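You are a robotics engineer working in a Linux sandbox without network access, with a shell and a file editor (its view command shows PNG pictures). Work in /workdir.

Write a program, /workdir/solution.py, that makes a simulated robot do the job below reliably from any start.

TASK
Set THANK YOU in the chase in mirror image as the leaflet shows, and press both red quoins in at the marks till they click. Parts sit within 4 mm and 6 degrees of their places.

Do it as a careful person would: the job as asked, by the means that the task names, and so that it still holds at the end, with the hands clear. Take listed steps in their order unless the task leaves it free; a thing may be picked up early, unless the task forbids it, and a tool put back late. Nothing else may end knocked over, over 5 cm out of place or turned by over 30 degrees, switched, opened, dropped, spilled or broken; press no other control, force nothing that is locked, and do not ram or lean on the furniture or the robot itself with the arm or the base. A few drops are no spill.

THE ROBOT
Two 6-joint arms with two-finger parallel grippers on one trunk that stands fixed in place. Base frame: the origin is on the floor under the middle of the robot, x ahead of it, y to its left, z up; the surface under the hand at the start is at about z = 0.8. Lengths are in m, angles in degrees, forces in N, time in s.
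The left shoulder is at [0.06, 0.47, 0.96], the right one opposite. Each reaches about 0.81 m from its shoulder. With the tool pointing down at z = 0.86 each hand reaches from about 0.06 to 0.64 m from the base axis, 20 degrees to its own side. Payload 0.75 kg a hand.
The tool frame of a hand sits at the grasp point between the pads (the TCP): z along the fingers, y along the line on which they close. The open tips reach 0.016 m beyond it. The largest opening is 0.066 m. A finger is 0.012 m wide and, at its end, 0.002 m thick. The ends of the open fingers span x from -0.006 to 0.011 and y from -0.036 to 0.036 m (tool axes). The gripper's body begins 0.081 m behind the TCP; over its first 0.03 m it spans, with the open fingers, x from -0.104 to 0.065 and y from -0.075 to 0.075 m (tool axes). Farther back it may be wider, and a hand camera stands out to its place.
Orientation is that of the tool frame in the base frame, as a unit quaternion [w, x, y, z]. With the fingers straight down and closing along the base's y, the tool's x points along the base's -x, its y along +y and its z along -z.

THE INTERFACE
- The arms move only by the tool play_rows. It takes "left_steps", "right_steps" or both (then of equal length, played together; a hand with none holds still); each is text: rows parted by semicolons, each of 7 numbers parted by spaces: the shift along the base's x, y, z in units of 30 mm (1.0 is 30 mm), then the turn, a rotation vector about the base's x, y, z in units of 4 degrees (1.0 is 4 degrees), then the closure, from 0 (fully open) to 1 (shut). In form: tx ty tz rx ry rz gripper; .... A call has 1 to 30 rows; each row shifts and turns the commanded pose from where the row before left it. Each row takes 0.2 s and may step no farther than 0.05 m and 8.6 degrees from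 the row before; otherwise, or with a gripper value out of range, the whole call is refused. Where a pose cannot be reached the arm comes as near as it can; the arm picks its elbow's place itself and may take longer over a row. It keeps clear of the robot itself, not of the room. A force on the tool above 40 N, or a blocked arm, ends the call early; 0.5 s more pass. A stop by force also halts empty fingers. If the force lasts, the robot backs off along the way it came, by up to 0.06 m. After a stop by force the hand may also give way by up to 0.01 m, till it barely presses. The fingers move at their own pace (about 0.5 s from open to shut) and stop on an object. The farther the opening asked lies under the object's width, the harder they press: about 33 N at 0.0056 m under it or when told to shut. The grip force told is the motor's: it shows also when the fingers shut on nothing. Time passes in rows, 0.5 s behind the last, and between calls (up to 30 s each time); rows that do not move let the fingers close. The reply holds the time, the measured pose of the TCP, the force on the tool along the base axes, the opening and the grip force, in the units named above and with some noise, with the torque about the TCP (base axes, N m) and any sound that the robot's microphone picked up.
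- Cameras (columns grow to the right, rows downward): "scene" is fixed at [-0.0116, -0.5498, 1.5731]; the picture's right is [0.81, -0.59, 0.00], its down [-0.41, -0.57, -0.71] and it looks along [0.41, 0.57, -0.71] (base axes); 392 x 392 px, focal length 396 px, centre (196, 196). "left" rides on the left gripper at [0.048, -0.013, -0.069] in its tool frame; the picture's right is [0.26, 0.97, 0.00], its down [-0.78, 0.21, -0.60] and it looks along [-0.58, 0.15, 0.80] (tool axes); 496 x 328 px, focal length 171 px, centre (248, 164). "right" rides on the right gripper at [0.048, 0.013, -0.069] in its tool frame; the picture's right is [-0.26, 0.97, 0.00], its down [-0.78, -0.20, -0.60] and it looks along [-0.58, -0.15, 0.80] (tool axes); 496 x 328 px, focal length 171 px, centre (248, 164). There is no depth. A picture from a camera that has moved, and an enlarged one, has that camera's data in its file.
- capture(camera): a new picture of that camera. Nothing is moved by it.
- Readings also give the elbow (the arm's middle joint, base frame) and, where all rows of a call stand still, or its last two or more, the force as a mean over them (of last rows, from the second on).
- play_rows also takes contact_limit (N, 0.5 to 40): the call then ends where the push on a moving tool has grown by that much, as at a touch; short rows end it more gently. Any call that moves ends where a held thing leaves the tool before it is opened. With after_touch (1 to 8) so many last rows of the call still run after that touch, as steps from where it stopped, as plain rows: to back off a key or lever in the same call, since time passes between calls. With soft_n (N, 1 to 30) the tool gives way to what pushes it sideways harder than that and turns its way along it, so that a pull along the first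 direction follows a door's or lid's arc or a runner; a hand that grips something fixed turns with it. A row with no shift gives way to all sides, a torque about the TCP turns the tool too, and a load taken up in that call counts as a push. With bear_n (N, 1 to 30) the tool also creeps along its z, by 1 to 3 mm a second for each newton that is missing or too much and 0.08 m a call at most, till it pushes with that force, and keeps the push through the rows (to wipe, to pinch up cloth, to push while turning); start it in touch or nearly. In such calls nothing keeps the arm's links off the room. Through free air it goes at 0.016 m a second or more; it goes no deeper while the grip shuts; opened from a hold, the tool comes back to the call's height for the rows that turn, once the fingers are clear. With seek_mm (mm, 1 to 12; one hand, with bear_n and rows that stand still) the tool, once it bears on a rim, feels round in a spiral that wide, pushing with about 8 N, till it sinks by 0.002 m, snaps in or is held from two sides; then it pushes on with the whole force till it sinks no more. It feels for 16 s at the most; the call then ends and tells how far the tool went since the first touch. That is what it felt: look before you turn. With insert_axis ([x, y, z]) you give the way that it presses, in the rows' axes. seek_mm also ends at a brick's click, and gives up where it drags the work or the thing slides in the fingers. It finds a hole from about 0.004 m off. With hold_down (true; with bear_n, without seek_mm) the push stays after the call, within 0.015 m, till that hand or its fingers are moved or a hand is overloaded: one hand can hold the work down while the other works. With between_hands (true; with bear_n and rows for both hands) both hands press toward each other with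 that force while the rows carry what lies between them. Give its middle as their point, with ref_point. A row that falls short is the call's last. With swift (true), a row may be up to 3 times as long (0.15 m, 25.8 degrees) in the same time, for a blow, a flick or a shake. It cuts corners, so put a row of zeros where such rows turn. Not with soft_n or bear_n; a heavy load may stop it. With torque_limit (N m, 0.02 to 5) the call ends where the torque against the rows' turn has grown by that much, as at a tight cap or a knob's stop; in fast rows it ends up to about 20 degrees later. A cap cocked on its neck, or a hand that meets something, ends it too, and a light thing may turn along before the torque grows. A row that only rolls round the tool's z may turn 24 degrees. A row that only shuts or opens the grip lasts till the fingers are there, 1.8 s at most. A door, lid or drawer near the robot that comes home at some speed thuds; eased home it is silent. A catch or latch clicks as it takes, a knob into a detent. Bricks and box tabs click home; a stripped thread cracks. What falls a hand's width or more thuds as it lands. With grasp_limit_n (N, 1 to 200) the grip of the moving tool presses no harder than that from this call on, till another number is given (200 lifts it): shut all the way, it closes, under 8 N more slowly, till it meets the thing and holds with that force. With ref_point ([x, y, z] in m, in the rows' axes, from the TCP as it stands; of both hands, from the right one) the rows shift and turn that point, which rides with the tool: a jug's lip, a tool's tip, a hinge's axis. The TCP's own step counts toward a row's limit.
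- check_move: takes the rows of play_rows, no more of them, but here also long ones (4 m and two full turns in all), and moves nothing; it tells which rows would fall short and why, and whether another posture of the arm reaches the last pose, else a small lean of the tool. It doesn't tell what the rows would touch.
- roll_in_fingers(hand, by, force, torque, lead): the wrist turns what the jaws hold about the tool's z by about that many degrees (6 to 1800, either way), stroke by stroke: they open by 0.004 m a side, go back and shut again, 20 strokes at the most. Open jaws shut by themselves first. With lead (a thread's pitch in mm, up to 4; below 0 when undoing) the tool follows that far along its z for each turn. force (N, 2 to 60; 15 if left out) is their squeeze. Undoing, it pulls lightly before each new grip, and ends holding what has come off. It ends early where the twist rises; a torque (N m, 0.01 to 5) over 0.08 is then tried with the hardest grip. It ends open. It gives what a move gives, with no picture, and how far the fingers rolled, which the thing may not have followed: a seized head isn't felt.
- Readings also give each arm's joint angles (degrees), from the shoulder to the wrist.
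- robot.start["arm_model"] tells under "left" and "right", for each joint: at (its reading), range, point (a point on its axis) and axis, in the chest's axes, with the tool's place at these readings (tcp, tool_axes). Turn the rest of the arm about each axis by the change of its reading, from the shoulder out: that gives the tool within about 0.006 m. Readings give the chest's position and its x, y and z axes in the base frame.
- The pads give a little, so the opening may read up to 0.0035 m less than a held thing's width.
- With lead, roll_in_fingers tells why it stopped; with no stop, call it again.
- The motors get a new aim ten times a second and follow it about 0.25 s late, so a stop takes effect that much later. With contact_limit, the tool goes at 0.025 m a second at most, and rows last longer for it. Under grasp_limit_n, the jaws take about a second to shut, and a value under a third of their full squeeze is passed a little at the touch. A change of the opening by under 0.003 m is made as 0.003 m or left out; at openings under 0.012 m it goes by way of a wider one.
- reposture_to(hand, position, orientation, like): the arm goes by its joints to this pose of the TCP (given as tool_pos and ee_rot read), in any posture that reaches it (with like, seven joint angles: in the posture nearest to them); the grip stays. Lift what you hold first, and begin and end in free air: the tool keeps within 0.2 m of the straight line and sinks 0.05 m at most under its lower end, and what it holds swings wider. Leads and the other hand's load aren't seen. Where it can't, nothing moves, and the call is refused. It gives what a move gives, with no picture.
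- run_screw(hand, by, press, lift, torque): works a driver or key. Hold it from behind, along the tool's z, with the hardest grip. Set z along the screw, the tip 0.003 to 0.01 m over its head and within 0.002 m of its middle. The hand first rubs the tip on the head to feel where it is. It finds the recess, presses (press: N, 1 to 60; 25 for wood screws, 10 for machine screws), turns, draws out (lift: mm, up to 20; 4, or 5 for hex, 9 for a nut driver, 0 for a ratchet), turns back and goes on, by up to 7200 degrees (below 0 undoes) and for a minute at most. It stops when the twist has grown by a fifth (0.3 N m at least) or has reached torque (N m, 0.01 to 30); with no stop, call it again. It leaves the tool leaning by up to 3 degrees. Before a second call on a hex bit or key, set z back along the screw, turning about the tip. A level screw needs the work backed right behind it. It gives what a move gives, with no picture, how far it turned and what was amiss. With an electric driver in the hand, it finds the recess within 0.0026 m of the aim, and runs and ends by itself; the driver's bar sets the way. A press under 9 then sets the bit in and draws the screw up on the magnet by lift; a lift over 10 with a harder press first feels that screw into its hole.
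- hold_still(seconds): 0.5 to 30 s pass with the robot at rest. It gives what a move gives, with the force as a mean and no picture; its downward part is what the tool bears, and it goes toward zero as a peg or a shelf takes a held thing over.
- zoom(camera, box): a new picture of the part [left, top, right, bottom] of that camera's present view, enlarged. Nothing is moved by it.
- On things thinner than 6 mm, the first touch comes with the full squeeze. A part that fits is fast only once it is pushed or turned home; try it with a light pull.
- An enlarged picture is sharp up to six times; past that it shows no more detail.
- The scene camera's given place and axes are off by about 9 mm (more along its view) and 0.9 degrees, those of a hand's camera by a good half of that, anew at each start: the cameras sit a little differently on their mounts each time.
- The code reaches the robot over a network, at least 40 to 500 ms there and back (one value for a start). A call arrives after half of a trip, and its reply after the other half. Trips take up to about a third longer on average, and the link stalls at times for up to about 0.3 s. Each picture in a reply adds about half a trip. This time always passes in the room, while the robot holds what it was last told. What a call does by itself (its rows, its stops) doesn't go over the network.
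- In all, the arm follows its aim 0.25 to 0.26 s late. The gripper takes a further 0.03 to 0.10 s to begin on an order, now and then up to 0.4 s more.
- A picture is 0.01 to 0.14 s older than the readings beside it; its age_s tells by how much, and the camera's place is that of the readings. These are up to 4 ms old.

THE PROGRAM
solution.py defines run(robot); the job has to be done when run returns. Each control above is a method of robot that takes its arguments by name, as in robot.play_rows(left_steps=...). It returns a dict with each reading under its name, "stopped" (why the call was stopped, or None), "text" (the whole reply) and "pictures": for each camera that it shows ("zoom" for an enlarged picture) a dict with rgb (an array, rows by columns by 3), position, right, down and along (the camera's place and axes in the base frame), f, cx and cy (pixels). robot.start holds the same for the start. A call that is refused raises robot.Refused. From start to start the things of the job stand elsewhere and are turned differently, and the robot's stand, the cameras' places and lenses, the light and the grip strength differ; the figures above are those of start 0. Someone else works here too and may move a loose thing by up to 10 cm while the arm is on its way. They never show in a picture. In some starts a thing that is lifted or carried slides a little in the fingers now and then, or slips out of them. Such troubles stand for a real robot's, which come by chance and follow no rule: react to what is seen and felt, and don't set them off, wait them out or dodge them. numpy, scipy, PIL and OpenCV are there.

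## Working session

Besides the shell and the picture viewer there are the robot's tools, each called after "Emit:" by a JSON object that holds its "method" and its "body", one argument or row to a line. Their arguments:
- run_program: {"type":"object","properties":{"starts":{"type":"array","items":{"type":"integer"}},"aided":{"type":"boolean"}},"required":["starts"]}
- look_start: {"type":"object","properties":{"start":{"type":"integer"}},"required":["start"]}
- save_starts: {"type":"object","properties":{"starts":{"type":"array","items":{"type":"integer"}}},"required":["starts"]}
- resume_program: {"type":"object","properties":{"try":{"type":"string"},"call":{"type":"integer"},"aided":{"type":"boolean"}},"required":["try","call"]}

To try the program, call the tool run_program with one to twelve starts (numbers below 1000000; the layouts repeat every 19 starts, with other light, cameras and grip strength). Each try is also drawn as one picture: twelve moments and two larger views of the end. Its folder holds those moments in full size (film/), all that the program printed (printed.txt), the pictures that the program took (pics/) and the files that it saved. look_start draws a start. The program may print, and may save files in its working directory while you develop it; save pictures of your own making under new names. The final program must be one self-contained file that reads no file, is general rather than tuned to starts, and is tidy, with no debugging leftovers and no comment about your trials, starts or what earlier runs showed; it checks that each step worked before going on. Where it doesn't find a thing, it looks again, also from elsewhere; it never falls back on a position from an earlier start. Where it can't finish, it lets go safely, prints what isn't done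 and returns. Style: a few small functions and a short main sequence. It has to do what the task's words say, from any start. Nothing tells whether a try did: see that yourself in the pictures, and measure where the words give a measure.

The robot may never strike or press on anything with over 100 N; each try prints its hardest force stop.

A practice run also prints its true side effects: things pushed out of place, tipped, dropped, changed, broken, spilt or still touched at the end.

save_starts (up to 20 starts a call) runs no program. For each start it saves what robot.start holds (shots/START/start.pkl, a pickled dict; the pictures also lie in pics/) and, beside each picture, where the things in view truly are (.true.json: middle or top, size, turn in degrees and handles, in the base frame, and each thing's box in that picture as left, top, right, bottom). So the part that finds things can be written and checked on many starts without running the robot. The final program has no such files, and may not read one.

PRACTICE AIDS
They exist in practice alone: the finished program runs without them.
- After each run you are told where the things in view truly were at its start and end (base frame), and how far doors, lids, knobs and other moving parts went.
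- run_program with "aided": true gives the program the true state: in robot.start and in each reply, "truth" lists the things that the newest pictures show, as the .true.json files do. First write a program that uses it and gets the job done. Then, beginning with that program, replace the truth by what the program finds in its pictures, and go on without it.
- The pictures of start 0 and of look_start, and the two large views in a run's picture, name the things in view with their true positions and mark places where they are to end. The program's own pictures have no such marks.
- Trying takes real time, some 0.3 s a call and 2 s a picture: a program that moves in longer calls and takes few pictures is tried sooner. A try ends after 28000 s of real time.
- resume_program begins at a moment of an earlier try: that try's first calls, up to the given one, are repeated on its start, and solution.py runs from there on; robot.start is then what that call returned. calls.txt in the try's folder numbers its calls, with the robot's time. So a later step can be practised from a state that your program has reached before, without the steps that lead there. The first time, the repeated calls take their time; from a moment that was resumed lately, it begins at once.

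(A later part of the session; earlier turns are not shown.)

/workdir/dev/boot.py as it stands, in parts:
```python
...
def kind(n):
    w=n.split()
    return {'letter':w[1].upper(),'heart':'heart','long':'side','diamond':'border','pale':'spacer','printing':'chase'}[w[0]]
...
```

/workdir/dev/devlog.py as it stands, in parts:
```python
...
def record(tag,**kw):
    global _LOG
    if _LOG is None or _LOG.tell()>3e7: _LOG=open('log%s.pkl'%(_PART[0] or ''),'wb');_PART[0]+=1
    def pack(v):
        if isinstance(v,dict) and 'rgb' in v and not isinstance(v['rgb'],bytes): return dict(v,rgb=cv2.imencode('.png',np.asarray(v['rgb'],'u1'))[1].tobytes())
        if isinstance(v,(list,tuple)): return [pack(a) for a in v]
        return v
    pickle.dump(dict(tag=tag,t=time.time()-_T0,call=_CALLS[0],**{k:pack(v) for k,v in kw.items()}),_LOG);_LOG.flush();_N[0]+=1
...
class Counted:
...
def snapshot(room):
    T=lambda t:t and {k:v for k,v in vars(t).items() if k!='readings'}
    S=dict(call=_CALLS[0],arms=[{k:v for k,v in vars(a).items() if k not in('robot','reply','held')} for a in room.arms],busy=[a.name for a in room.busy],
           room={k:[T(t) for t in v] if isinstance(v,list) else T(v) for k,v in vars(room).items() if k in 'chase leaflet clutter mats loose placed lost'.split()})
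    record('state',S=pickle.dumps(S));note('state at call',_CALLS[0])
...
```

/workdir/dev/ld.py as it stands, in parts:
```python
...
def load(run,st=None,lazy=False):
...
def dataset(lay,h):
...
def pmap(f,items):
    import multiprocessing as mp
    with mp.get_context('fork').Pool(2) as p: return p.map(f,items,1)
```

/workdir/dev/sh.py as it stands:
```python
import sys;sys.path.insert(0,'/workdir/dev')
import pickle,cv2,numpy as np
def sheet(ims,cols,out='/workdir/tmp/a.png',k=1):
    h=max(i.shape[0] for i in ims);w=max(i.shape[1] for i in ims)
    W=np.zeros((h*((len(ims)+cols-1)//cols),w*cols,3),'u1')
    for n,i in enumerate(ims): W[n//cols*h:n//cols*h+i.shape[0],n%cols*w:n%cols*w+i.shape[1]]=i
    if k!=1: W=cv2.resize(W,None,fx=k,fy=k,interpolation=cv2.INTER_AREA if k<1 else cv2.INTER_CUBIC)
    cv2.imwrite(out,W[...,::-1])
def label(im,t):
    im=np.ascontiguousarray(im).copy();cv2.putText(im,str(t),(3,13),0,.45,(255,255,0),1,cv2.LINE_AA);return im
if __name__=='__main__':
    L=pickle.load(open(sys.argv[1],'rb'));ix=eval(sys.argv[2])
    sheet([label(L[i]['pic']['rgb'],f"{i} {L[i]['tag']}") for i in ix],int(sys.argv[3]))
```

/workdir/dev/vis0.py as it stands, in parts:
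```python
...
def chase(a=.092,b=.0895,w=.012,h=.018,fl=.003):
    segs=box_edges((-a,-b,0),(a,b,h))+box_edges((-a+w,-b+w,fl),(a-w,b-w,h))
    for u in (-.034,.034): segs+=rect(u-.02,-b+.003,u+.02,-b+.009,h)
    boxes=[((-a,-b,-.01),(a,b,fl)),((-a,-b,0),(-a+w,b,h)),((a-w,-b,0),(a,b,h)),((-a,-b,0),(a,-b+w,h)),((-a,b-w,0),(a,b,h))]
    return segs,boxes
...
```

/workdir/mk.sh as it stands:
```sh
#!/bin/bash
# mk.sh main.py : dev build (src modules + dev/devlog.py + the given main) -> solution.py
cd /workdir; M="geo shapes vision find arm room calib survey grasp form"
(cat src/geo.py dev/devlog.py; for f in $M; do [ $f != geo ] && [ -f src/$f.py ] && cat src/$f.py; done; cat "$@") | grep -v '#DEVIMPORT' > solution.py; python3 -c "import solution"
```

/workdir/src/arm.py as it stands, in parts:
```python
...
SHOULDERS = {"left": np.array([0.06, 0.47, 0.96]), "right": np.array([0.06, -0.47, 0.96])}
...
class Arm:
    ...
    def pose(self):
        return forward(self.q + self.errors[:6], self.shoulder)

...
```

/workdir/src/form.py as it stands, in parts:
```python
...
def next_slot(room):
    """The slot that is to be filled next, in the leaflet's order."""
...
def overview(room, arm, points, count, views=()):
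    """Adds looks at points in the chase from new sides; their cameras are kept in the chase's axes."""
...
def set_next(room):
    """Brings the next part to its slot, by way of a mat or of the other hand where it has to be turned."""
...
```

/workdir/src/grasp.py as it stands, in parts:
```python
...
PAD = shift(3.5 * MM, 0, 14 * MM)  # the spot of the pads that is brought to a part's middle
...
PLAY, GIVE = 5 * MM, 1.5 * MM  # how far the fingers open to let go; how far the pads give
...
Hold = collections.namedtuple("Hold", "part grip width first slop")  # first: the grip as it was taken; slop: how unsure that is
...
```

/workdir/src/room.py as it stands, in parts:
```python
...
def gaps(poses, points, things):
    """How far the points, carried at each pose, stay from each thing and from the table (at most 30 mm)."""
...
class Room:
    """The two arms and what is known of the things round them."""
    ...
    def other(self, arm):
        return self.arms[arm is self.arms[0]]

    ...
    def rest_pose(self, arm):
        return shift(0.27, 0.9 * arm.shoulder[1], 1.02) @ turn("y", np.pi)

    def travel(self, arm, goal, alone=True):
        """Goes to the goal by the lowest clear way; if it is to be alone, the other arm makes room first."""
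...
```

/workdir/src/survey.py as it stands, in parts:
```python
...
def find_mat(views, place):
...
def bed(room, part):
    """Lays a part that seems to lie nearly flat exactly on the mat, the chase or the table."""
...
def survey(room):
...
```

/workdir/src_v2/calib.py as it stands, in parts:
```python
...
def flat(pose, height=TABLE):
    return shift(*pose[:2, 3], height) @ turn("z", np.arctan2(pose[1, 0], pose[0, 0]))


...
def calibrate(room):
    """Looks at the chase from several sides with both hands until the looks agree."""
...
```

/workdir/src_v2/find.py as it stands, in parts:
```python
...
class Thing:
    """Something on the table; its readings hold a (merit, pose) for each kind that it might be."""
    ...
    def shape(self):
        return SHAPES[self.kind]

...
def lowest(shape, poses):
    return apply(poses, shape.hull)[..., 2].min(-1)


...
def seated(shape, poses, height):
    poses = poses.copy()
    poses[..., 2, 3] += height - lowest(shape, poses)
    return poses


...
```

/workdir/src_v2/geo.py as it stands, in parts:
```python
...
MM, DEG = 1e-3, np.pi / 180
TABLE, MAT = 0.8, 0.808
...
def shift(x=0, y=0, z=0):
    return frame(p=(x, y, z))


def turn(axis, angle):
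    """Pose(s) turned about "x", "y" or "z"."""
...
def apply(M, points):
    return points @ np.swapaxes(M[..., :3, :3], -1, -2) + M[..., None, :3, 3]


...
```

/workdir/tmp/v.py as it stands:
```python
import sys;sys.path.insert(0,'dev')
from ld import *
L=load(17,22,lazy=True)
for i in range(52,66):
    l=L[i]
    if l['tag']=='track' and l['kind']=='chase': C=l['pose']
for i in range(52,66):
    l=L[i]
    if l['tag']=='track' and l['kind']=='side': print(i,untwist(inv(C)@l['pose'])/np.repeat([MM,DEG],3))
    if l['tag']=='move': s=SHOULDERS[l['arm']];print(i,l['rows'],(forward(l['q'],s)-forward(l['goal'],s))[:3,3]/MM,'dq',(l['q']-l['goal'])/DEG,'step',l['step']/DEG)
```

```bash
cd /workdir && cat dev/devlog.py dev/m3.py dev/t_plan.py dev/ld.py dev/v.py dev/sub.py dev/mv.py; ls dev runs
```

```text
import pickle,time,traceback,base64,zlib
np.set_printoptions(precision=4,suppress=True,linewidth=200)
_T0=time.time();_LOG=None;_TXT=None;_N=[0];_CALLS=[0];_PART=[0]
def record(tag,**kw):
    global _LOG
    if _LOG is None or _LOG.tell()>3e7: _LOG=open('log%s.pkl'%(_PART[0] or ''),'wb');_PART[0]+=1
    def pack(v):
        if isinstance(v,dict) and 'rgb' in v and not isinstance(v['rgb'],bytes): return dict(v,rgb=cv2.imencode('.png',np.asarray(v['rgb'],'u1'))[1].tobytes())
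        if isinstance(v,(list,tuple)): return [pack(a) for a in v]
        return v
    pickle.dump(dict(tag=tag,t=time.time()-_T0,call=_CALLS[0],**{k:pack(v) for k,v in kw.items()}),_LOG);_LOG.flush();_N[0]+=1
def note(*a):
    global _TXT
    if _TXT is None: _TXT=open('notes.txt','w')
    f=lambda v:'%.3f'%v if isinstance(v,(float,np.floating)) else '('+' '.join(f(x) for x in v)+')' if isinstance(v,(tuple,list)) else str(v)
    _TXT.write('%5.0f #%d '%(time.time()-_T0,_N[0])+' '.join(f(v) for v in a)+'\n');_TXT.flush()
class Counted:
    def __init__(s,robot): s._r=robot
    def __getattr__(s,n):
        v=getattr(s._r,n)
        if n in('start','Refused'): return v
        def f(**k): _CALLS[0]+=1;return v(**k)
        return f
def snapshot(room):
    T=lambda t:t and {k:v for k,v in vars(t).items() if k!='readings'}
    S=dict(call=_CALLS[0],arms=[{k:v for k,v in vars(a).items() if k not in('robot','reply','held')} for a in room.arms],busy=[a.name for a in room.busy],
           room={k:[T(t) for t in v] if isinstance(v,list) else T(v) for k,v in vars(room).items() if k in 'chase leaflet clutter mats loose placed lost'.split()})
    record('state',S=pickle.dumps(S));note('state at call',_CALLS[0])
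def restore(robot,text):
    S=pickle.loads(zlib.decompress(base64.b64decode(text)));room=Room.__new__(Room);room.arms=[];room.astray=False;room.unchecked=None;_CALLS[0]=S['call']
    def T(d):
        if d: t=Thing(d['kind'],d['pose']);vars(t).update(d);return t
    for d in S['arms']: a=Arm.__new__(Arm);vars(a).update(d,robot=robot,held=None);room.arms.append(a)
    vars(room).update({k:[T(t) for t in v] if isinstance(v,list) else T(v) for k,v in S['room'].items()},busy={a for a in room.arms if a.name in S['busy']})
    return room
def heard(r):
    odd=[l for l in r['text'].split('\n') if l and (not l.startswith(('right','chest','left','time','stops so far')) or 'out of reach' in l) and 'picture' not in l]
    if odd: note('HEARD',odd)
def press_test(room,part):
    arm=room.arms[0];arm.opening=0
    T=[shift(0,0,34.3*MM)@turn('z',y*DEG)@turn('y',np.pi+t*DEG)@shift(*-TIP) for y in range(0,360,30) for t in (0,10,-10,20,-20,30,-30)]
    P=part.pose@np.array(T);P=P[np.argmin(effort(arm,P,lifted(P,.03)))];off=inv(room.chase.pose)@P
    room.travel(arm,lifted(P,.03));watch_chase(room,arm);P=room.chase.pose@off
    arm.move(lifted(P,.008),lifted(P,-.001),pace=.008,touch=True)
    note('press at',P[:3,2],(arm.pose-P)[:3,3]/MM,arm.reply['left_wrist_force'],arm.reply['text'].count('click'))
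    for n in (8,16,30):
        r=arm.robot.play_rows(left_steps=';'.join(['0 0 0 0 0 0 1']*15),bear_n=n);arm.aim=arm.read(r)
        note('press',n,(arm.pose-P)[:3,3]/MM,r['stopped'],[l for l in r['text'].split('\n') if not l.startswith(('right','chest','left_e','left_j','left_t','left_g','left_wi'))]);arm.look(WIDE)
        if 'click' in r['text']: break
    arm.moves=0;arm.move(lifted(arm.pose,.04));arm.look(WIDE)
def run(robot):
    room=Room(robot)
    record('start',start={k:v for k,v in robot.start.items() if k!='pictures'},pics=[robot.start['pictures'][h] for h in SHOULDERS])
    try:
        calibrate(room)
        note('cal',room.chase.pose[:3,3],[a.errors for a in room.arms]);record('cal',chase=room.chase.pose)
        survey(room)
        for slot in form(room):
            note('=====',slot.kind,len(room.placed))
            fill(room,slot)
        for part in room.placed[-2:]: press_test(room,part)
    except Exception as e: note(traceback.format_exc());print('error',e)
    try: overview(room,room.arms[0],apply(room.chase.pose,room.chase.shape.hull),2)
    except Exception: pass
    print(len(room.placed),round(time.time()-_T0))
# offline dry run of the planner on the found parts
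from ld import *
def setup(lay):
    room,arm,vs,tr=dataset(lay,'left');_,a2,vr,_=dataset(lay,'right');room.arms[1].errors=a2.errors
    f=f'tmp/mats{lay}.pkl'
    if not os.path.exists(f): pickle.dump([find_mat(v,room.chase.pose[:2,3]+(0.01,s*.3)).pose for v,s in((vr,-1),(vs,1))],open(f,'wb'))
    room.mats=[Thing('mat',M) for M in pickle.load(open(f,'rb'))]
    room.clutter=Thing("clutter", shift(*room.mats[-1].pose[:3, 3] + (0.248, -0.14, 0)))
    M=pickle.load(open(f'tmp/leaf{lay}.pkl','rb'));room.leaflet.pose=flat(M,M[2,3])@turn('x',62*DEG)
    for h in 'lr': room.loose+=[Thing(k,M) for k,M,_ in pickle.load(open(f'tmp/F{lay}{h}.pkl','rb'))]
    for t in room.loose:
        z=lowest(t.shape,t.pose);t.pose=seated(t.shape,t.pose,np.clip(z,TABLE,MAT) if z<0.8055 else MAT)
    return room
def one(lay):
    room=setup(lay);out=[];t0=time.time();G=globals()
    for t in room.loose: bed(room,t)
    def take_(room,arm,part,grip,w,pose,op): arm.held=Hold(part,grip,w,grip,1);arm.width=w-GIVE;room.busy={arm}
    def set_down(room,arm,pose,rest): arm.held[0].pose=rest;arm.held=None;out[-1]+='S' if rest[2,2]>.5 else 'L'
    def hand_over(room,arm,pose,grip,w): o=room.other(arm);o.held=Hold(arm.held[0],grip,w,grip,1);o.width=w-GIVE;arm.held=None;out[-1]+='H';room.busy={o}
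    def put(part,slot,gap):
        if slot.slide is not None: pack(room)
        part.home=slot.pose;part.pose=room.chase.pose@slot.pose@shift(y=-gap if slot.slide is None else -slot.slide*.2*MM);room.placed.append(part)
    def insert(room,arm,slot,opt):
        part,g=arm.held[:2];room.loose.remove(part);put(part,slot,opt[1]);arm.held=None
        t=np.degrees(np.arcsin((opt[3]@g)[:3,2]@(1,0,0)));x=(g@PAD)[0,3]/MM
        out[-1]+=arm.name[0]+('%d'%(opt[1]/MM) if slot.slide is None and opt[1] else '')+('t%d'%t if abs(t)>25 else '')+('x%d'%x if abs(x)>25 else '')+('r%d'%opt[2] if opt[2] and not slot.slide else '');return part
    def note(*a):
        if a[0]=='plan' and min(a[-1])>float(sys.argv[2]): out[-1]+='(%.0f)'%min(a[-1])
    G.update(take=take_,set_down=set_down,hand_over=hand_over,insert=insert,note=note);room.travel=lambda*a,**k:0
    import ld;vars(ld).update({k:G[k] for k in 'take set_down hand_over insert note'.split()})
    for slot in form(room):
        out.append(slot.kind[:2]+':')
        try: fill(room,slot)
        except Failure as e:
            out[-1]+='FAIL'
            pickle.dump(([(t.kind,t.pose) for t in room.loose],[(t.kind,t.pose) for t in room.placed],tuple(slot)),open(f'tmp/fail{lay}_{len(room.placed)}.pkl','wb'))
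            for a in room.arms: a.held=None
            c=[t for t in room.loose if t.kind==slot.kind]
            if c: room.loose.remove(c[0])
            put(Thing(slot.kind,np.eye(4)),slot,slot.gaps[0])
    print(lay,*out,flush=True)
if __name__=='__main__': pmap(one,eval(sys.argv[1]))
import sys,os;os.environ['OMP_NUM_THREADS']='1';sys.path[:0]=['/workdir/dev','/workdir']
import subprocess,pickle,glob,time
from sh import sheet,label
_M="geo shapes vision find arm room calib survey grasp form".split()
_src=''.join(open(f'/workdir/src/{m}.py').read() for m in _M if os.path.exists(f'/workdir/src/{m}.py'))
_src='\n'.join(l for l in _src.split('\n') if '#DEVIMPORT' not in l)
VERB=[False]
def note(*a):
    if VERB[0]: print(*[('%.2f'%v if isinstance(v,(float,np.floating)) else np.array(v) if isinstance(v,tuple) else v) for v in a])
def record(*a,**k): pass
def heard(r): pass
open('/workdir/tmp/_all%d.py'%os.getpid(),'w').write(_src)
exec(compile(_src,'/workdir/tmp/_all%d.py'%os.getpid(),'exec'))
import atexit;atexit.register(lambda:os.remove('/workdir/tmp/_all%d.py'%os.getpid()))
np.set_printoptions(precision=2,suppress=True,linewidth=200,sign=' ',floatmode='fixed')
def unpack(v):
    if isinstance(v,dict) and isinstance(v.get('rgb'),bytes): return dict(v,rgb=cv2.imdecode(np.frombuffer(v['rgb'],'u1'),1))
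    if isinstance(v,list): return [unpack(a) for a in v]
    return v
def load(run,st=None,lazy=False):
    p=run if st is None else '/workdir/runs/%03d_start%d'%(run,st);L=[]
    for n in sorted(glob.glob(p+'/log*.pkl'),key=lambda n:(len(n),n)):
        f=open(n,'rb')
        while 1:
            try: l=pickle.load(f)
            except Exception: break
            L.append(l if lazy else {k:unpack(v) for k,v in l.items()})
    return L
def blank(L):
    """a room with the arms' mounts of a log"""
    room=Room(Fake(load(18,117,True)[0])) if L[0]['tag']!='start' else Room(Fake(L[0]))
    for l in L:
        if l['tag']=='look': [a for a in room.arms if a.name==l['arm']][0].given_mount=l['mount']
    return room
class Fake:
    def __init__(s,l): s.start=dict(l['start'],pictures=dict(zip(SHOULDERS,unpack(l['pics']))))
def draw(v,items,k=2):
    im=cv2.resize(v.rgb,None,fx=k,fy=k,interpolation=cv2.INTER_CUBIC if k>=1 else cv2.INTER_AREA)
    for it in items:
        s,M=it[:2];col=it[2] if len(it)>2 else (0,255,255)
        P,D,A,B=s.edges.swapaxes(0,1);ok=np.maximum(v.facing(M[None],P,A),v.facing(M[None],P,B))[0]>0
        if s.boxes: ok&=~hidden((inv(M)@v.camera)[:3,3],P,s.boxes)
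        if not ok.any(): continue
        u,w,_=v.project(M[None],P[ok])
        for p in np.c_[u[0],w[0]]:
            if abs(p).max()<1e4: cv2.circle(im,tuple(int(a) for a in ((p+.5)*k-.5)*16),12,col,-1,cv2.LINE_AA,4)
    return im
def kind_of(n):
    w=n.split()
    return {'letter':w[1].upper(),'heart':'heart','long':'side','diamond':'border','pale':'spacer','printing':'chase'}[w[0]]
def lookview(room,l):
    a=[a for a in room.arms if a.name==l['arm']][0];a.errors=l['errors'];a.width=l['width'];a.balance=l['balance']
    return a.view(unpack(l['picture']))
DS={l:((14,38+l) if l<12 else (15,38+l)) for l in range(19)};DS[10]=(15,67)
WANT={'left':list('THANKYOU')+['heart']*2+['quoin']*2,'right':['side']*2+['border']*2+['spacer']*3+['blue']}
def dataset(lay,h):
    L=load(*DS[lay],lazy=True);room=Room(Fake(L[0]));set_chase(room,[l for l in L if l['tag']=='cal'][0]['chase'])
    vs=[lookview(room,l) for l in L if l['tag']=='look' and l['arm']==h];tr={}
    for T in [L[0]['start']['truth']]+[l['truth'] for l in L if l['tag']=='truth']:
        for t in T:
            n=t['name'];k='blue' if 'blue' in n else 'quoin' if 'quoin' in n else kind_of(n)
            tr[k,round(t['centre'][0],2),round(t['centre'][1],2)]=dict(t,kind=k)
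    tr=list(tr.values());tr=[t for i,t in enumerate(tr) if not any(u['kind']==t['kind'] and norm(np.subtract(u['centre'],t['centre']))<.005 for u in tr[:i])]
    return room,[a for a in room.arms if a.name==h][0],vs,[t for t in tr if t['kind'] in WANT[h]]
def pmap(f,items):
    import multiprocessing as mp
    with mp.get_context('fork').Pool(2) as p: return p.map(f,items,1)
# v.py run start cols k idx... : the look at or before each record number, with the tracks that follow it (idx+'p': plain)
from ld import *
L=load(int(sys.argv[1]),int(sys.argv[2]),lazy=True);room=blank(L);ims=[];k=float(sys.argv[4])
for a in sys.argv[5:]:
    plain=a.endswith('p');i=min(int(a.rstrip('p')),len(L)-1)
    while L[i]['tag']!='look': i-=1
    v=lookview(room,L[i]);items=[];j=i+1;txt=f'#{i} {L[i]["arm"][0]}'
    v.rgb=np.uint8(255*(v.rgb/255)**.75)
    while j<len(L) and L[j]['tag']=='track':
        t=L[j];th=Thing(t['kind'],t['pose']);sh=copy.copy(th.shape);sh.edges=sh.edges[unhidden(v,th,[Thing(*o) for o in t['others']]).edges]
        items.append((sh,t['pose'],(0,255,255) if t['kind']!='chase' else (0,255,0)));txt+=' %s %.2f'%(t['kind'],t['support'][0]);j+=1
    if not plain: v.rgb[v.free==0]//=np.uint8((1,1,2))
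    ims.append(label(draw(v,[] if plain else items,k),txt))
sheet(ims,int(sys.argv[3]))
def sub(f,*pairs):
    s=open(f).read()
    for a,b in zip(pairs[::2],pairs[1::2]):
        assert s.count(a)==1,(f,a,s.count(a));s=s.replace(a,b)
    open(f,'w').write(s)
# mv.py run start a b : moves between two record numbers
from ld import *
L=load(int(sys.argv[1]),int(sys.argv[2]),lazy=True)
for i in range(int(sys.argv[3]),int(sys.argv[4])):
    l=L[i]
    if l['tag']=='move':
        S=SHOULDERS[l['arm']];G,P=forward(l['goal'],S),forward(l['q'],S)
        print(i,l['arm'][0],'T'*l['touch'],'goal',G[:3,3],'z',G[:3,2],'err mm',(P-G)[:3,3]/MM,'dq',((l['q']-l['goal'])/DEG).round(1),'q',(l['goal']/DEG).round().astype(int))
dev:
b2.py
base.py
boot.py
devlog.py
e1.py
e10.py
e11.py
e12.py
e2.py
e3.py
e4.py
e5.py
e6.py
e7.py
e8.py
e9.py
kin.py
ld.py
m1.py
m2.py
m3.py
mv.py
sh.py
sub.py
t_b.py
t_ba.py
t_ba2.py
t_ba3.py
t_body.py
t_c.py
t_cal.py
t_cal2.py
t_cal3.py
t_cal4.py
t_cc.py
t_col.py
t_col2.py
t_col3.py
t_col4.py
t_col5.py
t_dim.py
t_dim2.py
t_f.py
t_fail.py
t_fc.py
t_find.py
t_fing.py
t_fing2.py
t_fing3.py
t_g.py
t_hand.py
t_hh.py
t_inh.py
t_j.py
t_k.py
t_lab.py
t_lay.py
t_leaf.py
t_m.py
t_m2.py
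t_mat.py
t_mv.py
t_ortho.py
t_plan.py
t_q.py
t_q2.py
t_q3.py
t_s.py
t_sag.py
t_stiff.py
t_stiff2.py
t_view.py
v.py
v_find.py
vis0.py

runs:
002_start16
003_start16
004_start16
005_start16
006_start16
007_start16
008_start16
009_start1
009_start2
009_start3
010_start2
011_start100
011_start101
011_start102
011_start103
011_start104
011_start105
011_start106
011_start107
011_start108
011_start109
011_start110
011_start111
012_start108
013_start19
013_start20
014_start38
014_start39
014_start40
014_start41
014_start42
014_start43
014_start44
014_start45
014_start46
014_start47
014_start48
014_start49
015_start50
015_start51
015_start52
015_start53
015_start54
015_start55
015_start56
015_start67
016_start2
017_start22
017_start29
017_start35
018_start114
018_start115
018_start116
018_start117
018_start122
018_start123
018_start124
018_start132
020_start122
021_start122
022_start122
023_start122
024_start117
025_start117
026_start117
027_start115
```

```bash
cd /workdir && cat > dev/t_plan.py <<'EOF'
# offline dry run of the planner on the found parts
from ld import *
def setup(lay):
    room,arm,vs,tr=dataset(lay,'left');_,a2,vr,_=dataset(lay,'right');room.arms[1].errors=a2.errors
    f=f'tmp/mats{lay}.pkl'
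    if not os.path.exists(f): pickle.dump([find_mat(v,room.chase.pose[:2,3]+(0.01,s*.3)).pose for v,s in((vr,-1),(vs,1))],open(f,'wb'))
    room.mats=[Thing('mat',M) for M in pickle.load(open(f,'rb'))]
    room.clutter=Thing("clutter", shift(*room.mats[-1].pose[:3, 3] + (0.248, -0.14, 0)))
    M=pickle.load(open(f'tmp/leaf{lay}.pkl','rb'));room.leaflet.pose=flat(M,M[2,3])@turn('x',62*DEG)
    for h in 'lr': room.loose+=[Thing(k,M) for k,M,_ in pickle.load(open(f'tmp/F{lay}{h}.pkl','rb'))]
    for t in room.loose:
        z=lowest(t.shape,t.pose);t.pose=seated(t.shape,t.pose,np.clip(z,TABLE,MAT) if z<0.8055 else MAT)
    return room
def one(lay):
    room=setup(lay);out=[];t0=time.time();G=globals()
    for t in room.loose: bed(room,t)
    def take_(room,arm,part,grip,w,pose,op): arm.held=Hold(part,grip,w,grip,1);arm.width=w-GIVE;room.busy={arm}
    def set_down(room,arm,pose,rest): arm.held[0].pose=rest;arm.held=None;out[-1]+='S' if rest[2,2]>.5 else 'L'
    def hand_over(room,arm,pose,grip,w): o=room.other(arm);o.held=Hold(arm.held[0],grip,w,grip,1);o.width=w-GIVE;arm.held=None;out[-1]+='H';room.busy={o}
    def put(part,slot,gap):
        if slot.slide is not None:
            for o in room.placed[2:]: o.pose=room.chase.pose@o.home
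        part.home,part.gap=slot.pose,gap if slot.slide is None else max(RELEASES[slot.kind][1],0)*MM
        part.pose=room.chase.pose@slot.pose@shift(y=-part.gap);room.placed.append(part)
    def insert(room,arm,slot,opt):
        part,g=arm.held[:2];room.loose.remove(part);put(part,slot,opt[1]);arm.held=None
        t=np.degrees(np.arcsin((opt[3]@g)[:3,2]@(1,0,0)));x=(g@PAD)[0,3]/MM
        out[-1]+=arm.name[0]+('%d'%(opt[1]/MM) if slot.slide is None and opt[1] else '')+('t%d'%t if abs(t)>25 else '')+('x%d'%x if abs(x)>25 else '')+('r%d'%opt[2] if opt[2] and not slot.slide else '');return part
    def note(*a):
        if a[0]=='plan' and min(a[-1])>float(sys.argv[2]): out[-1]+='(%.0f)'%min(a[-1])
    G.update(take=take_,set_down=set_down,hand_over=hand_over,insert=insert,note=note);room.travel=lambda*a,**k:0
    import ld;vars(ld).update({k:G[k] for k in 'take set_down hand_over insert note'.split()})
    while len(room.placed)<PARTS:
        slot=next_slot(room)
        out.append(slot.kind[:2]+':')
        try: set_next(room)
        except Failure as e:
            out[-1]+='FAIL'
            pickle.dump(([(t.kind,t.pose) for t in room.loose],[(t.kind,t.pose) for t in room.placed],tuple(slot)),open(f'tmp/fail{lay}_{len(room.placed)}.pkl','wb'))
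            for a in room.arms: a.held=None
            c=[t for t in room.loose if t.kind==slot.kind]
            if c: room.loose.remove(c[0])
            put(Thing(slot.kind,np.eye(4)),slot,slot.gaps[0])
    print(lay,*out,flush=True)
if __name__=='__main__': pmap(one,eval(sys.argv[1]))
EOF
time python3 dev/t_plan.py "range(19)" 4
```

```text
0 si:l si:rx-62 bo:r42x-33r20 sp:r56t-29x-33r10 T:l70 H:l70 A:l70 N:l70 K:l70 sp:rt-37 he:l21 Y:l21 O:l21 U:l21 he:l21t-37r20 sp:rt-29 bo:Hlx33 bl:r qu:l qu:(5)Sl
1 si:(5)Hlx41 si:r bo:r42t-29r10 sp:r56r10 T:l70t29r10 H:l70r10 A:l70r10 N:l70r10 K:l70 sp:rx33 he:l29t37 Y:(5)Sl29 O:l29 U:l29 he:l29 sp:r bo:r bl:r qu:l qu:(6)l
3 si:lx-41 si:r bo:r10t-29 sp:r28 T:l41 H:l41 A:l41 N:l41 K:l41 sp:r he:l20 Y:l20 O:l20 U:l20 he:l20 sp:r bo:r bl:r qu:l qu:(4)Sl
2 si:(4)lx61 si:r bo:r10t-29x33 sp:r28t-29 T:l41 H:l41 A:l41 N:l41 K:l41 sp:r he:l20 Y:l20 O:l20 U:l20 he:l20 sp:r bo:r bl:r qu:(8)(7)Sl qu:(9)(6)Sl
5 si:l si:rx-41 bo:r38t-29x33 sp:r56t-29 T:l69 H:l69 A:l69 N:l69 K:l69 sp:rt-29 he:l20 Y:l20 O:l20 U:Sl20 he:(6)(4)Sl20 sp:r bo:FAIL bl:rx-33 qu:(4)Sl qu:(4)Sl
6 si:lx41 si:(5)Hl bo:l10t-29 sp:l29t-29 K:l42 N:l42 A:l42t-37r10 H:l42 T:l42 sp:Slt-29 he:l20 U:l20t-37r10 O:l20 Y:l20 he:l20 sp:Hlt-45 bo:(4)lt-45 bl:(6)(5)Hlx33 qu:(8)(8)L(4)Sl qu:(8)(8)L(5)Sl
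4 si:(10)(10)S(10)(10)S(10)(10)S(10)(10)S(10)(10)S(10)(10)S(10)(10)S(10)(10)S(10)(10)S(10)(10)SFAIL si:rx41 bo:r10t-29 sp:r29t-29x33 K:(5)(4)Sl54t-37r10 N:l54t-29r10 A:l54t-37 H:l54t-29 T:l54r10 sp:Hlt-37x-33 he:l29t-37r10 U:(5)(4)Sl29t-37 O:l29t-29 Y:(4)Sl29 he:l29r20 sp:FAIL bo:(4)Hl bl:Hlx33 qu:(9)(8)L(5)l qu:(10)(8)L(5)l
7 si:(5)(4)Hlx-41 si:rx-41 bo:r42t-29x33r10 sp:r57x-33r10 T:l70t29r10 H:l70t29r10 A:(4)l70r20 N:l70r10 K:l70r10 sp:(7)Srt-29x-33 he:l29t37 Y:l29t45 O:l29t29 U:l29 he:l29r10 sp:(5)rx34 bo:r bl:r qu:(5)Sl qu:(8)(8)L(7)(5)Sl
9 si:(5)Hl si:r bo:r10 sp:r29 T:l45 H:l45 A:l45 N:l45t29 K:l45 sp:r he:l25 Y:l25 O:l25 U:l25 he:l25 sp:(5)Hl bo:r bl:r qu:(4)Sl qu:(7)(7)Sl
8 si:rx62 si:r bo:r10 sp:r29 K:l46t-29 N:l46 A:l46 H:l46 T:l46r20 sp:Hlt-45 he:l24r10 U:Sl24 O:l24 Y:l24 he:(9)(8)L(4)Sl24 sp:Hlt-45 bo:Hlx33 bl:Hlx33 qu:l qu:(5)Sl
10 si:(5)Hl si:r bo:r10t-29 sp:r28 T:l45 H:l45 A:l45 N:l45 K:l45 sp:r he:l24 Y:l24 O:l24 U:l24 he:l24 sp:r bo:r bl:r qu:(4)Sl qu:(5)Sl
12 si:(5)(4)Hlx-41 si:rx61 bo:r38x33r20 sp:r57t-29r10 T:l70r20 H:l70t29r10 A:l70r10 N:l70r10 K:l70r20 sp:rt-29x33 he:l21t37r10 Y:l21t45r10 O:l21t29r10 U:l21r10 he:l21t29 sp:rx-33 bo:r bl:r qu:(4)l qu:(8)(6)Sl
11 si:(4)lx-61 si:(5)(4)Hlx41 bo:Hl10x33 sp:l29t37 T:l45 H:l45 A:l45r10 N:l45 K:l45 sp:rt-45x33 he:l20 Y:l20 O:l20 U:l20 he:l20 sp:Hlx33 bo:rt-37 bl:rt-29 qu:(4)Sl qu:(8)(8)L(5)Sl
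13 si:(5)(4)Hlx-40 si:rx-41 bo:r42t-29x-33r10 sp:r56t-29r10 T:l69r20 H:l69r10 A:Sl69r10 N:l69r10 K:l69r10 sp:rt-29x-33 he:l20r20 Y:l20r20 O:l20r10 U:l20r10 he:l20r20 sp:rt-29 bo:r bl:r qu:l qu:(8)(8)L(6)(5)Sl
15 si:rx-62 si:r bo:r10 sp:r29 T:l49t29 H:l49r10 A:l49 N:l49 K:l49r20 sp:r he:l28t29 Y:l28t29 O:l28 U:l28 he:(9)(8)L(5)(5)Sl28 sp:r bo:r bl:r qu:l qu:l
14 si:(5)Hl si:rx-41 bo:r42t-29x33r10 sp:r56t-29r10 T:(5)Sl73t29 H:l73 A:l73t29 N:l73 K:l73 sp:rt-29x33 he:l28t29 Y:FAIL O:l28 U:l28 he:l28 sp:r bo:Hlx-33 bl:r qu:(8)(8)L(5)Sl qu:(9)(8)L(6)(5)Sl
16 si:(5)(4)Hlx-41 si:r bo:r14t-37x-33 sp:r37t-29 T:l53 H:l53 A:(6)l53r10 N:l53 K:l53 sp:rx-33 he:l24 Y:l24 O:l24 U:l24 he:l24 sp:r bo:r bl:r qu:(4)Sl qu:(5)Sl
17 si:(5)(5)Hlx-41 si:rx62 bo:(5)r42t-29x33r20 sp:r56x-33r20 T:l70t37r10 H:l70t37r10 A:Sl70t29r10 N:l70r10 K:(5)(5)Sl70r20 sp:Hlt37x33 he:l21t37r10 Y:l21t29r10 O:l21t29r10 U:l21r10 he:l21r20 sp:rt-37 bo:Hlx-33 bl:r qu:(5)Sl qu:(9)(6)Sl
18 si:r si:r bo:r10 sp:r29 T:l46r10 H:l46 A:(4)Sl46 N:l46 K:l46 sp:r he:l25 Y:l25 O:l25 U:l25 he:l25 sp:r bo:r bl:r qu:l qu:(5)Sl
real	2m35.687s
user	5m4.271s
sys	0m2.846s
```

```bash
cd /workdir && cat dev/t_fail.py; ls tmp/fail*; cat > dev/m4.py <<'EOF'
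def run(robot):
    room=Room(Counted(robot))
    record('start',start={k:v for k,v in robot.start.items() if k!='pictures'},pics=[robot.start['pictures'][h] for h in SHOULDERS])
    try:
        calibrate(room)
        note('cal',room.chase.pose[:3,3],[a.errors for a in room.arms]);record('cal',chase=room.chase.pose)
        survey(room);snapshot(room)
        while len(room.placed)<PARTS: set_next(room);snapshot(room)
    except Exception as e: note(traceback.format_exc());print('error',e)
    try:
        overview(room,room.arms[0],apply(room.chase.pose,room.chase.shape.hull),2)
        for a in room.arms: room.travel(a,room.rest_pose(a),alone=False)
    except Exception: pass
    print(len(room.placed),round(time.time()-_T0))
EOF
./mk.sh dev/m4.py; python3 -c "
print([(l,[s for s in range(133,400) if s%19==l][:6]) for l in range(19)])"
```

```text
from t_plan import *
for f in sorted(glob.glob('tmp/fail*_*.pkl')):
    lay=int(f[8:].split('_')[0]);room=setup(lay);lo,pl,slot=pickle.load(open(f,'rb'));slot=Slot(*slot)
    room.loose=[Thing(*t) for t in lo];room.placed=[Thing(*t) for t in pl]
    print(f,slot.kind,'chase',room.chase.pose[:2,3],'set',[round(set_prices(room,a,slot,all_grips(slot.kind))[0].min(),1) for a in room.arms])
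    for p in room.loose:
        if p.kind==slot.kind:
            G=[picks(room,a,p)[0] for a in room.arms]
            print('   ',p.middle*100,'up',p.pose[2,:3],'d',[round(norm((a.shoulder-p.middle)[:2]),2) for a in room.arms],'picks',[(len(g.prices),g.prices.min(initial=99).round(1)) for g in G],'near',[(t.kind,round(d/MM)) for t,d in zip(room.things(p),gaps(p.pose[None],p.shape.edges[:,0],room.things(p))[:,0]) if d<.025])
tmp/fail14_11.pkl
tmp/fail4_0.pkl
tmp/fail4_15.pkl
tmp/fail5_16.pkl
[(0, [133, 152, 171, 190, 209, 228]), (1, [134, 153, 172, 191, 210, 229]), (2, [135, 154, 173, 192, 211, 230]), (3, [136, 155, 174, 193, 212, 231]), (4, [137, 156, 175, 194, 213, 232]), (5, [138, 157, 176, 195, 214, 233]), (6, [139, 158, 177, 196, 215, 234]), (7, [140, 159, 178, 197, 216, 235]), (8, [141, 160, 179, 198, 217, 236]), (9, [142, 161, 180, 199, 218, 237]), (10, [143, 162, 181, 200, 219, 238]), (11, [144, 163, 182, 201, 220, 239]), (12, [145, 164, 183, 202, 221, 240]), (13, [146, 165, 184, 203, 222, 241]), (14, [147, 166, 185, 204, 223, 242]), (15, [148, 167, 186, 205, 224, 243]), (16, [149, 168, 187, 206, 225, 244]), (17, [150, 169, 188, 207, 226, 245]), (18, [151, 170, 189, 208, 227, 246])]
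```

```bash
cd /workdir && python3 dev/t_fail.py
```

```text
tmp/fail14_11.pkl Y chase [ 0.51  0.03] set [np.float64(0.3), np.float64(0.9)]
tmp/fail4_0.pkl side chase [ 0.55  0.02] set [np.float64(9.3), np.float64(10.3)]
    [ 56.94 -35.18  81.70] up [ 0.00  0.00  1.00] d [np.float64(0.97), np.float64(0.52)] picks [(0, np.float64(99.0)), (256, np.float64(0.0))] near [('mat', 0)]
    [ 58.74 -13.32  81.70] up [-0.00 -0.00  1.00] d [np.float64(0.8), np.float64(0.63)] picks [(0, np.float64(99.0)), (162, np.float64(0.3))] near [('mat', 0)]
tmp/fail4_15.pkl spacer chase [ 0.55  0.02] set [np.float64(0.3), np.float64(inf)]
tmp/fail5_16.pkl border chase [ 0.41  0.10] set [np.float64(0.0), np.float64(0.3)]
```

Emit:
{"method": "run_program", "body": {
  "starts": [133,135,136,142,143,149]
}}

```text
start 133: the program ran to its end; ended at 1356 s after 555 calls; force stops 0; side effects: none; picture: runs/028_start133/film.png
truly, at the start (base frame, m): printing chase middle [0.43, 0.12, 0.809], turned -90.0 degrees; letter t block middle [0.522, 0.422, 0.82], turned 91.0 degrees; letter h block middle [0.519, 0.536, 0.82], turned 59.0 degrees; letter a block middle [0.313, 0.475, 0.816], turned 52.0 degrees; letter n block middle [0.373, 0.239, 0.816], turned 85.0 degrees; letter k block middle [0.316, 0.579, 0.816], turned 28.0 degrees; heart block middle [0.541, 0.363, 0.817], turned 140.0 degrees; letter y block middle [0.342, 0.295, 0.82], turned -149.0 degrees; letter o block middle [0.458, 0.265, 0.82], turned -172.0 degrees; letter u block middle [0.382, 0.421, 0.82], turned 28.0 degrees; heart block middle [0.312, 0.384, 0.815], turned 171.0 degrees; long side stick middle [0.358, -0.02, 0.809], turned -164.0 degrees; long side stick middle [0.435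, -0.253, 0.817], turned 5.0 degrees; diamond border middle [0.298, -0.233, 0.806], turned -94.0 degrees; diamond border middle [0.471, -0.327, 0.82], turned -172.0 degrees; pale spacer stick middle [0.422, -0.093, 0.817], turned 5.0 degrees
truly, at the end (base frame, m): printing chase middle [0.441, 0.169, 0.809], turned -80.0 degrees; letter t block middle [0.488, 0.122, 0.82], turned -79.0 degrees; letter h block middle [0.484, 0.147, 0.82], turned -79.0 degrees; letter a block middle [0.479, 0.174, 0.82], turned -79.0 degrees; letter n block middle [0.474, 0.201, 0.82], turned 101.0 degrees; letter k block middle [0.469, 0.227, 0.82], turned -79.0 degrees; heart block middle [0.426, 0.219, 0.82], turned -79.0 degrees; letter y block middle [0.44, 0.141, 0.82], turned -79.0 degrees; letter o block middle [0.435, 0.167, 0.82], turned -79.0 degrees; letter u block middle [0.43, 0.193, 0.82], turned -79.0 degrees; heart block middle [0.445, 0.114, 0.82], turned -79.0 degrees; long side stick middle [0.428, 0.241, 0.817], turned -169.0 degrees; long side stick middle [0.455, 0.097, 0.817], turned 11.0 degrees; diamond border middle [0.436, 0.034, 0.812], turned -146.0 degrees; diamond border middle [0.511, 0.181, 0.82], turned -79.0 degrees; pale spacer stick middle [0.5, 0.179, 0.817], turned 101.0 degrees
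error a border part is lost
16 1602

start 135: the program ran to its end; ended at 1230 s after 534 calls; force stops 0; side effects: type reglet2 is still touched; picture: runs/028_start135/film.png
truly, at the start (base frame, m): printing chase middle [0.411, 0.066, 0.809], turned -90.0 degrees; letter t block middle [0.386, 0.275, 0.82], turned 92.0 degrees; letter h block middle [0.361, 0.519, 0.82], turned 20.0 degrees; letter a block middle [0.546, 0.522, 0.815], turned 15.0 degrees; letter n block middle [0.375, 0.214, 0.82], turned 6.0 degrees; letter k block middle [0.438, 0.448, 0.82], turned 6.0 degrees; heart block middle [0.42, 0.527, 0.818], turned 4.0 degrees; letter y block middle [0.315, 0.196, 0.816], turned -18.0 degrees; letter u block middle [0.503, 0.467, 0.82], turned 71.0 degrees; heart block middle [0.437, 0.222, 0.82], turned -145.0 degrees; long side stick middle [0.43, -0.112, 0.817], turned -3.0 degrees; long side stick middle [0.419, -0.312, 0.817], turned -3.0 degrees; diamond border middle [0.426, -0.192, 0.82], turned -3.0 degrees; diamond border middle [0.415, -0.392, 0.82], turned -3.0 degrees; pale spacer stick middle [0.328, -0.148, 0.817], turned 86.0 degrees; pale spacer stick middle [0.421, -0.272, 0.817], turned -3.0 degrees
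truly, at the end (base frame, m): printing chase middle [0.457, 0.11, 0.809], turned -84.0 degrees; letter t block middle [0.489, 0.059, 0.82], turned -84.0 degrees; letter h block middle [0.486, 0.084, 0.82], turned 96.0 degrees; letter a block middle [0.483, 0.111, 0.82], turned -84.0 degrees; letter n block middle [0.479, 0.138, 0.82], turned -84.0 degrees; letter k block middle [0.478, 0.165, 0.82], turned -84.0 degrees; heart block middle [0.416, 0.534, 0.818], turned 2.0 degrees; letter y block middle [0.315, 0.197, 0.815], turned -14.0 degrees; letter o block middle [0.546, 0.408, 0.816], turned 119.0 degrees; letter u block middle [0.501, 0.477, 0.82], turned 73.0 degrees; heart block middle [0.443, 0.23, 0.82], turned -143.0 degrees; long side stick middle [0.449, 0.182, 0.817], turned 6.0 degrees; long side stick middle [0.464, 0.037, 0.817], turned 6.0 degrees; diamond border middle [0.527, 0.117, 0.82], turned 96.0 degrees; diamond border middle [0.415, -0.392, 0.82], turned -3.0 degrees; pale spacer stick middle [0.516, 0.115, 0.817], turned -84.0 degrees
error no spacer part got to its place
9 1556

start 136: the program ran to its end; ended at 1012 s after 399 calls; force stops 0; side effects: none; picture: runs/028_start136/film.png
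truly, at the start (base frame, m): printing chase middle [0.388, 0.067, 0.809], turned -91.0 degrees; letter t block middle [0.496, 0.455, 0.819], turned 169.0 degrees; letter h block middle [0.497, 0.394, 0.816], turned 160.0 degrees; letter a block middle [0.378, 0.533, 0.817], turned 58.0 degrees; letter n block middle [0.456, 0.512, 0.82], turned -19.0 degrees; letter k block middle [0.455, 0.336, 0.82], turned -139.0 degrees; heart block middle [0.324, 0.219, 0.82], turned -119.0 degrees; letter y block middle [0.266, 0.328, 0.817], turned -71.0 degrees; letter o block middle [0.38, 0.292, 0.82], turned -64.0 degrees; letter u block middle [0.377, 0.377, 0.82], turned 77.0 degrees; heart block middle [0.358, 0.474, 0.82], turned -75.0 degrees; long side stick middle [0.283, -0.144, 0.817], turned -92.0 degrees; long side stick middle [0.367, -0.274, 0.817], turned -5.0 degrees; diamond border middle [0.377, -0.154, 0.82], turned -5.0 degrees; diamond border middle [0.36, -0.353, 0.82], turned -5.0 degrees; pale spacer stick middle [0.38, -0.114, 0.817], turned -5.0 degrees
truly, at the end (base frame, m): printing chase middle [0.391, 0.07, 0.809], turned -91.0 degrees; letter t block middle [0.428, 0.016, 0.82], turned -91.0 degrees; letter h block middle [0.428, 0.041, 0.82], turned 89.0 degrees; letter a block middle [0.429, 0.068, 0.82], turned -91.0 degrees; letter n block middle [0.429, 0.096, 0.82], turned -91.0 degrees; letter k block middle [0.43, 0.123, 0.82], turned -91.0 degrees; heart block middle [0.384, 0.017, 0.82], turned -91.0 degrees; letter y block middle [0.384, 0.044, 0.82], turned -91.0 degrees; letter o block middle [0.385, 0.072, 0.82], turned -91.0 degrees; letter u block middle [0.385, 0.098, 0.82], turned -91.0 degrees; heart block middle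 [0.386, 0.124, 0.82], turned -91.0 degrees; long side stick middle [0.393, 0.143, 0.817], turned 179.0 degrees; long side stick middle [0.39, -0.004, 0.817], turned -1.0 degrees; diamond border middle [0.352, 0.072, 0.82], turned -91.0 degrees; diamond border middle [0.462, 0.069, 0.82], turned -91.0 degrees; pale spacer stick middle [0.363, 0.072, 0.817], turned -91.0 degrees
20 1259

start 142: the program ran to its end; ended at 1065 s after 454 calls; force stops 0; side effects: none; picture: runs/028_start142/film.png
truly, at the start (base frame, m): printing chase middle [0.401, 0.016, 0.809], turned -94.0 degrees; letter t block middle [0.407, 0.247, 0.82], turned 1.0 degrees; letter h block middle [0.321, 0.154, 0.817], turned -117.0 degrees; letter a block middle [0.519, 0.366, 0.82], turned 0.0 degrees; letter n block middle [0.312, 0.478, 0.816], turned 172.0 degrees; letter k block middle [0.499, 0.442, 0.82], turned -45.0 degrees; heart block middle [0.401, 0.369, 0.82], turned 104.0 degrees; letter y block middle [0.324, 0.361, 0.82], turned -84.0 degrees; letter o block middle [0.321, 0.242, 0.82], turned -42.0 degrees; letter u block middle [0.405, 0.186, 0.82], turned 38.0 degrees; heart block middle [0.35, 0.309, 0.82], turned -76.0 degrees; long side stick middle [0.432, -0.144, 0.817], turned -30.0 degrees; long side stick middle [0.43, -0.33, 0.817], turned 0.0 degrees; diamond border middle [0.43, -0.21, 0.82], turned 0.0 degrees; diamond border middle [0.469, -0.405, 0.82], turned -9.0 degrees; pale spacer stick middle [0.313, -0.184, 0.805], turned 93.0 degrees
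truly, at the end (base frame, m): printing chase middle [0.402, 0.017, 0.809], turned -94.0 degrees; letter t block middle [0.436, -0.04, 0.82], turned -94.0 degrees; letter h block middle [0.438, -0.014, 0.82], turned -94.0 degrees; letter a block middle [0.44, 0.013, 0.82], turned -94.0 degrees; letter n block middle [0.442, 0.041, 0.82], turned -94.0 degrees; letter k block middle [0.444, 0.067, 0.82], turned -94.0 degrees; heart block middle [0.392, -0.036, 0.82], turned -94.0 degrees; letter y block middle [0.394, -0.01, 0.82], turned -94.0 degrees; letter o block middle [0.396, 0.017, 0.82], turned 86.0 degrees; letter u block middle [0.398, 0.044, 0.82], turned -94.0 degrees; heart block middle [0.4, 0.071, 0.82], turned -94.0 degrees; long side stick middle [0.408, 0.09, 0.817], turned -4.0 degrees; long side stick middle [0.397, -0.056, 0.817], turned 176.0 degrees; diamond border middle [0.473, 0.012, 0.82], turned 86.0 degrees; diamond border middle [0.363, 0.021, 0.82], turned 86.0 degrees; pale spacer stick middle [0.374, 0.02, 0.817], turned -94.0 degrees
20 1347

start 143: the program ran to its end; ended at 1038 s after 455 calls; force stops 0; side effects: none; picture: runs/028_start143/film.png
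truly, at the start (base frame, m): printing chase middle [0.406, 0.025, 0.809], turned -89.0 degrees; letter t block middle [0.388, 0.478, 0.817], turned -9.0 degrees; letter h block middle [0.385, 0.408, 0.82], turned 54.0 degrees; letter a block middle [0.442, 0.456, 0.82], turned -7.0 degrees; letter n block middle [0.33, 0.156, 0.82], turned 24.0 degrees; letter k block middle [0.326, 0.483, 0.816], turned 126.0 degrees; heart block middle [0.524, 0.241, 0.82], turned 43.0 degrees; letter y block middle [0.349, 0.319, 0.82], turned -14.0 degrees; letter o block middle [0.443, 0.208, 0.82], turned 5.0 degrees; letter u block middle [0.48, 0.336, 0.82], turned 117.0 degrees; heart block middle [0.365, 0.239, 0.82], turned 143.0 degrees; long side stick middle [0.424, -0.143, 0.817], turned 1.0 degrees; long side stick middle [0.426, -0.342, 0.817], turned 1.0 degrees; diamond border middle [0.425, -0.223, 0.82], turned 1.0 degrees; diamond border middle [0.427, -0.422, 0.82], turned 1.0 degrees; pale spacer stick middle [0.424, -0.183, 0.817], turned 1.0 degrees
truly, at the end (base frame, m): printing chase middle [0.406, 0.024, 0.809], turned -89.0 degrees; letter t block middle [0.445, -0.029, 0.82], turned -89.0 degrees; letter h block middle [0.445, -0.003, 0.82], turned 91.0 degrees; letter a block middle [0.444, 0.024, 0.82], turned -89.0 degrees; letter n block middle [0.444, 0.052, 0.82], turned -89.0 degrees; letter k block middle [0.444, 0.078, 0.82], turned -89.0 degrees; heart block middle [0.4, 0.078, 0.82], turned -89.0 degrees; letter y block middle [0.401, -0.002, 0.82], turned -89.0 degrees; letter o block middle [0.4, 0.025, 0.82], turned 91.0 degrees; letter u block middle [0.4, 0.052, 0.82], turned -89.0 degrees; heart block middle [0.401, -0.029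, 0.82], turned -89.0 degrees; long side stick middle [0.406, 0.098, 0.817], turned -179.0 degrees; long side stick middle [0.407, -0.049, 0.817], turned -179.0 degrees; diamond border middle [0.478, 0.026, 0.82], turned -89.0 degrees; diamond border middle [0.367, 0.025, 0.82], turned 91.0 degrees; pale spacer stick middle [0.422, 0.026, 0.817], turned -89.0 degrees
20 1322

start 149: the program ran to its end; ended at 1076 s after 435 calls; force stops 0; side effects: none; picture: runs/028_start149/film.png
truly, at the start (base frame, m): printing chase middle [0.439, 0.051, 0.809], turned -90.0 degrees; letter t block middle [0.452, 0.376, 0.82], turned 38.0 degrees; letter h block middle [0.41, 0.288, 0.82], turned 150.0 degrees; letter a block middle [0.588, 0.229, 0.812], turned 154.0 degrees; letter n block middle [0.404, 0.204, 0.817], turned 126.0 degrees; letter k block middle [0.455, 0.516, 0.82], turned -46.0 degrees; heart block middle [0.463, 0.451, 0.82], turned -36.0 degrees; letter y block middle [0.484, 0.222, 0.82], turned -40.0 degrees; letter o block middle [0.529, 0.39, 0.82], turned -34.0 degrees; letter u block middle [0.395, 0.529, 0.82], turned 82.0 degrees; heart block middle [0.391, 0.353, 0.82], turned 163.0 degrees; long side stick middle [0.5, -0.11, 0.817], turned -174.0 degrees; long side stick middle [0.484, -0.306, 0.817], turned 4.0 degrees; diamond border middle [0.475, -0.187, 0.82], turned 4.0 degrees; diamond border middle [0.489, -0.386, 0.82], turned 4.0 degrees; pale spacer stick middle [0.381, -0.161, 0.817], turned -90.0 degrees
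truly, at the end (base frame, m): printing chase middle [0.442, 0.053, 0.809], turned -90.0 degrees; letter t block middle [0.479, -0.001, 0.82], turned -90.0 degrees; letter h block middle [0.48, 0.025, 0.82], turned -90.0 degrees; letter a block middle [0.48, 0.052, 0.82], turned -90.0 degrees; letter n block middle [0.48, 0.08, 0.82], turned 90.0 degrees; letter k block middle [0.48, 0.106, 0.82], turned -90.0 degrees; heart block middle [0.436, 0.107, 0.82], turned -90.0 degrees; letter y block middle [0.436, 0.027, 0.82], turned -90.0 degrees; letter o block middle [0.436, 0.055, 0.82], turned -90.0 degrees; letter u block middle [0.436, 0.081, 0.82], turned -90.0 degrees; heart block middle [0.435, 0.001, 0.82], turned -90.0 degrees; long side stick middle [0.443, 0.126, 0.817], turned 0.0 degrees; long side stick middle [0.441, -0.02, 0.817], turned 180.0 degrees; diamond border middle [0.513, 0.053, 0.82], turned 90.0 degrees; diamond border middle [0.402, 0.054, 0.82], turned -90.0 degrees; pale spacer stick middle [0.502, 0.054, 0.817], turned -90.0 degrees
20 1330
```

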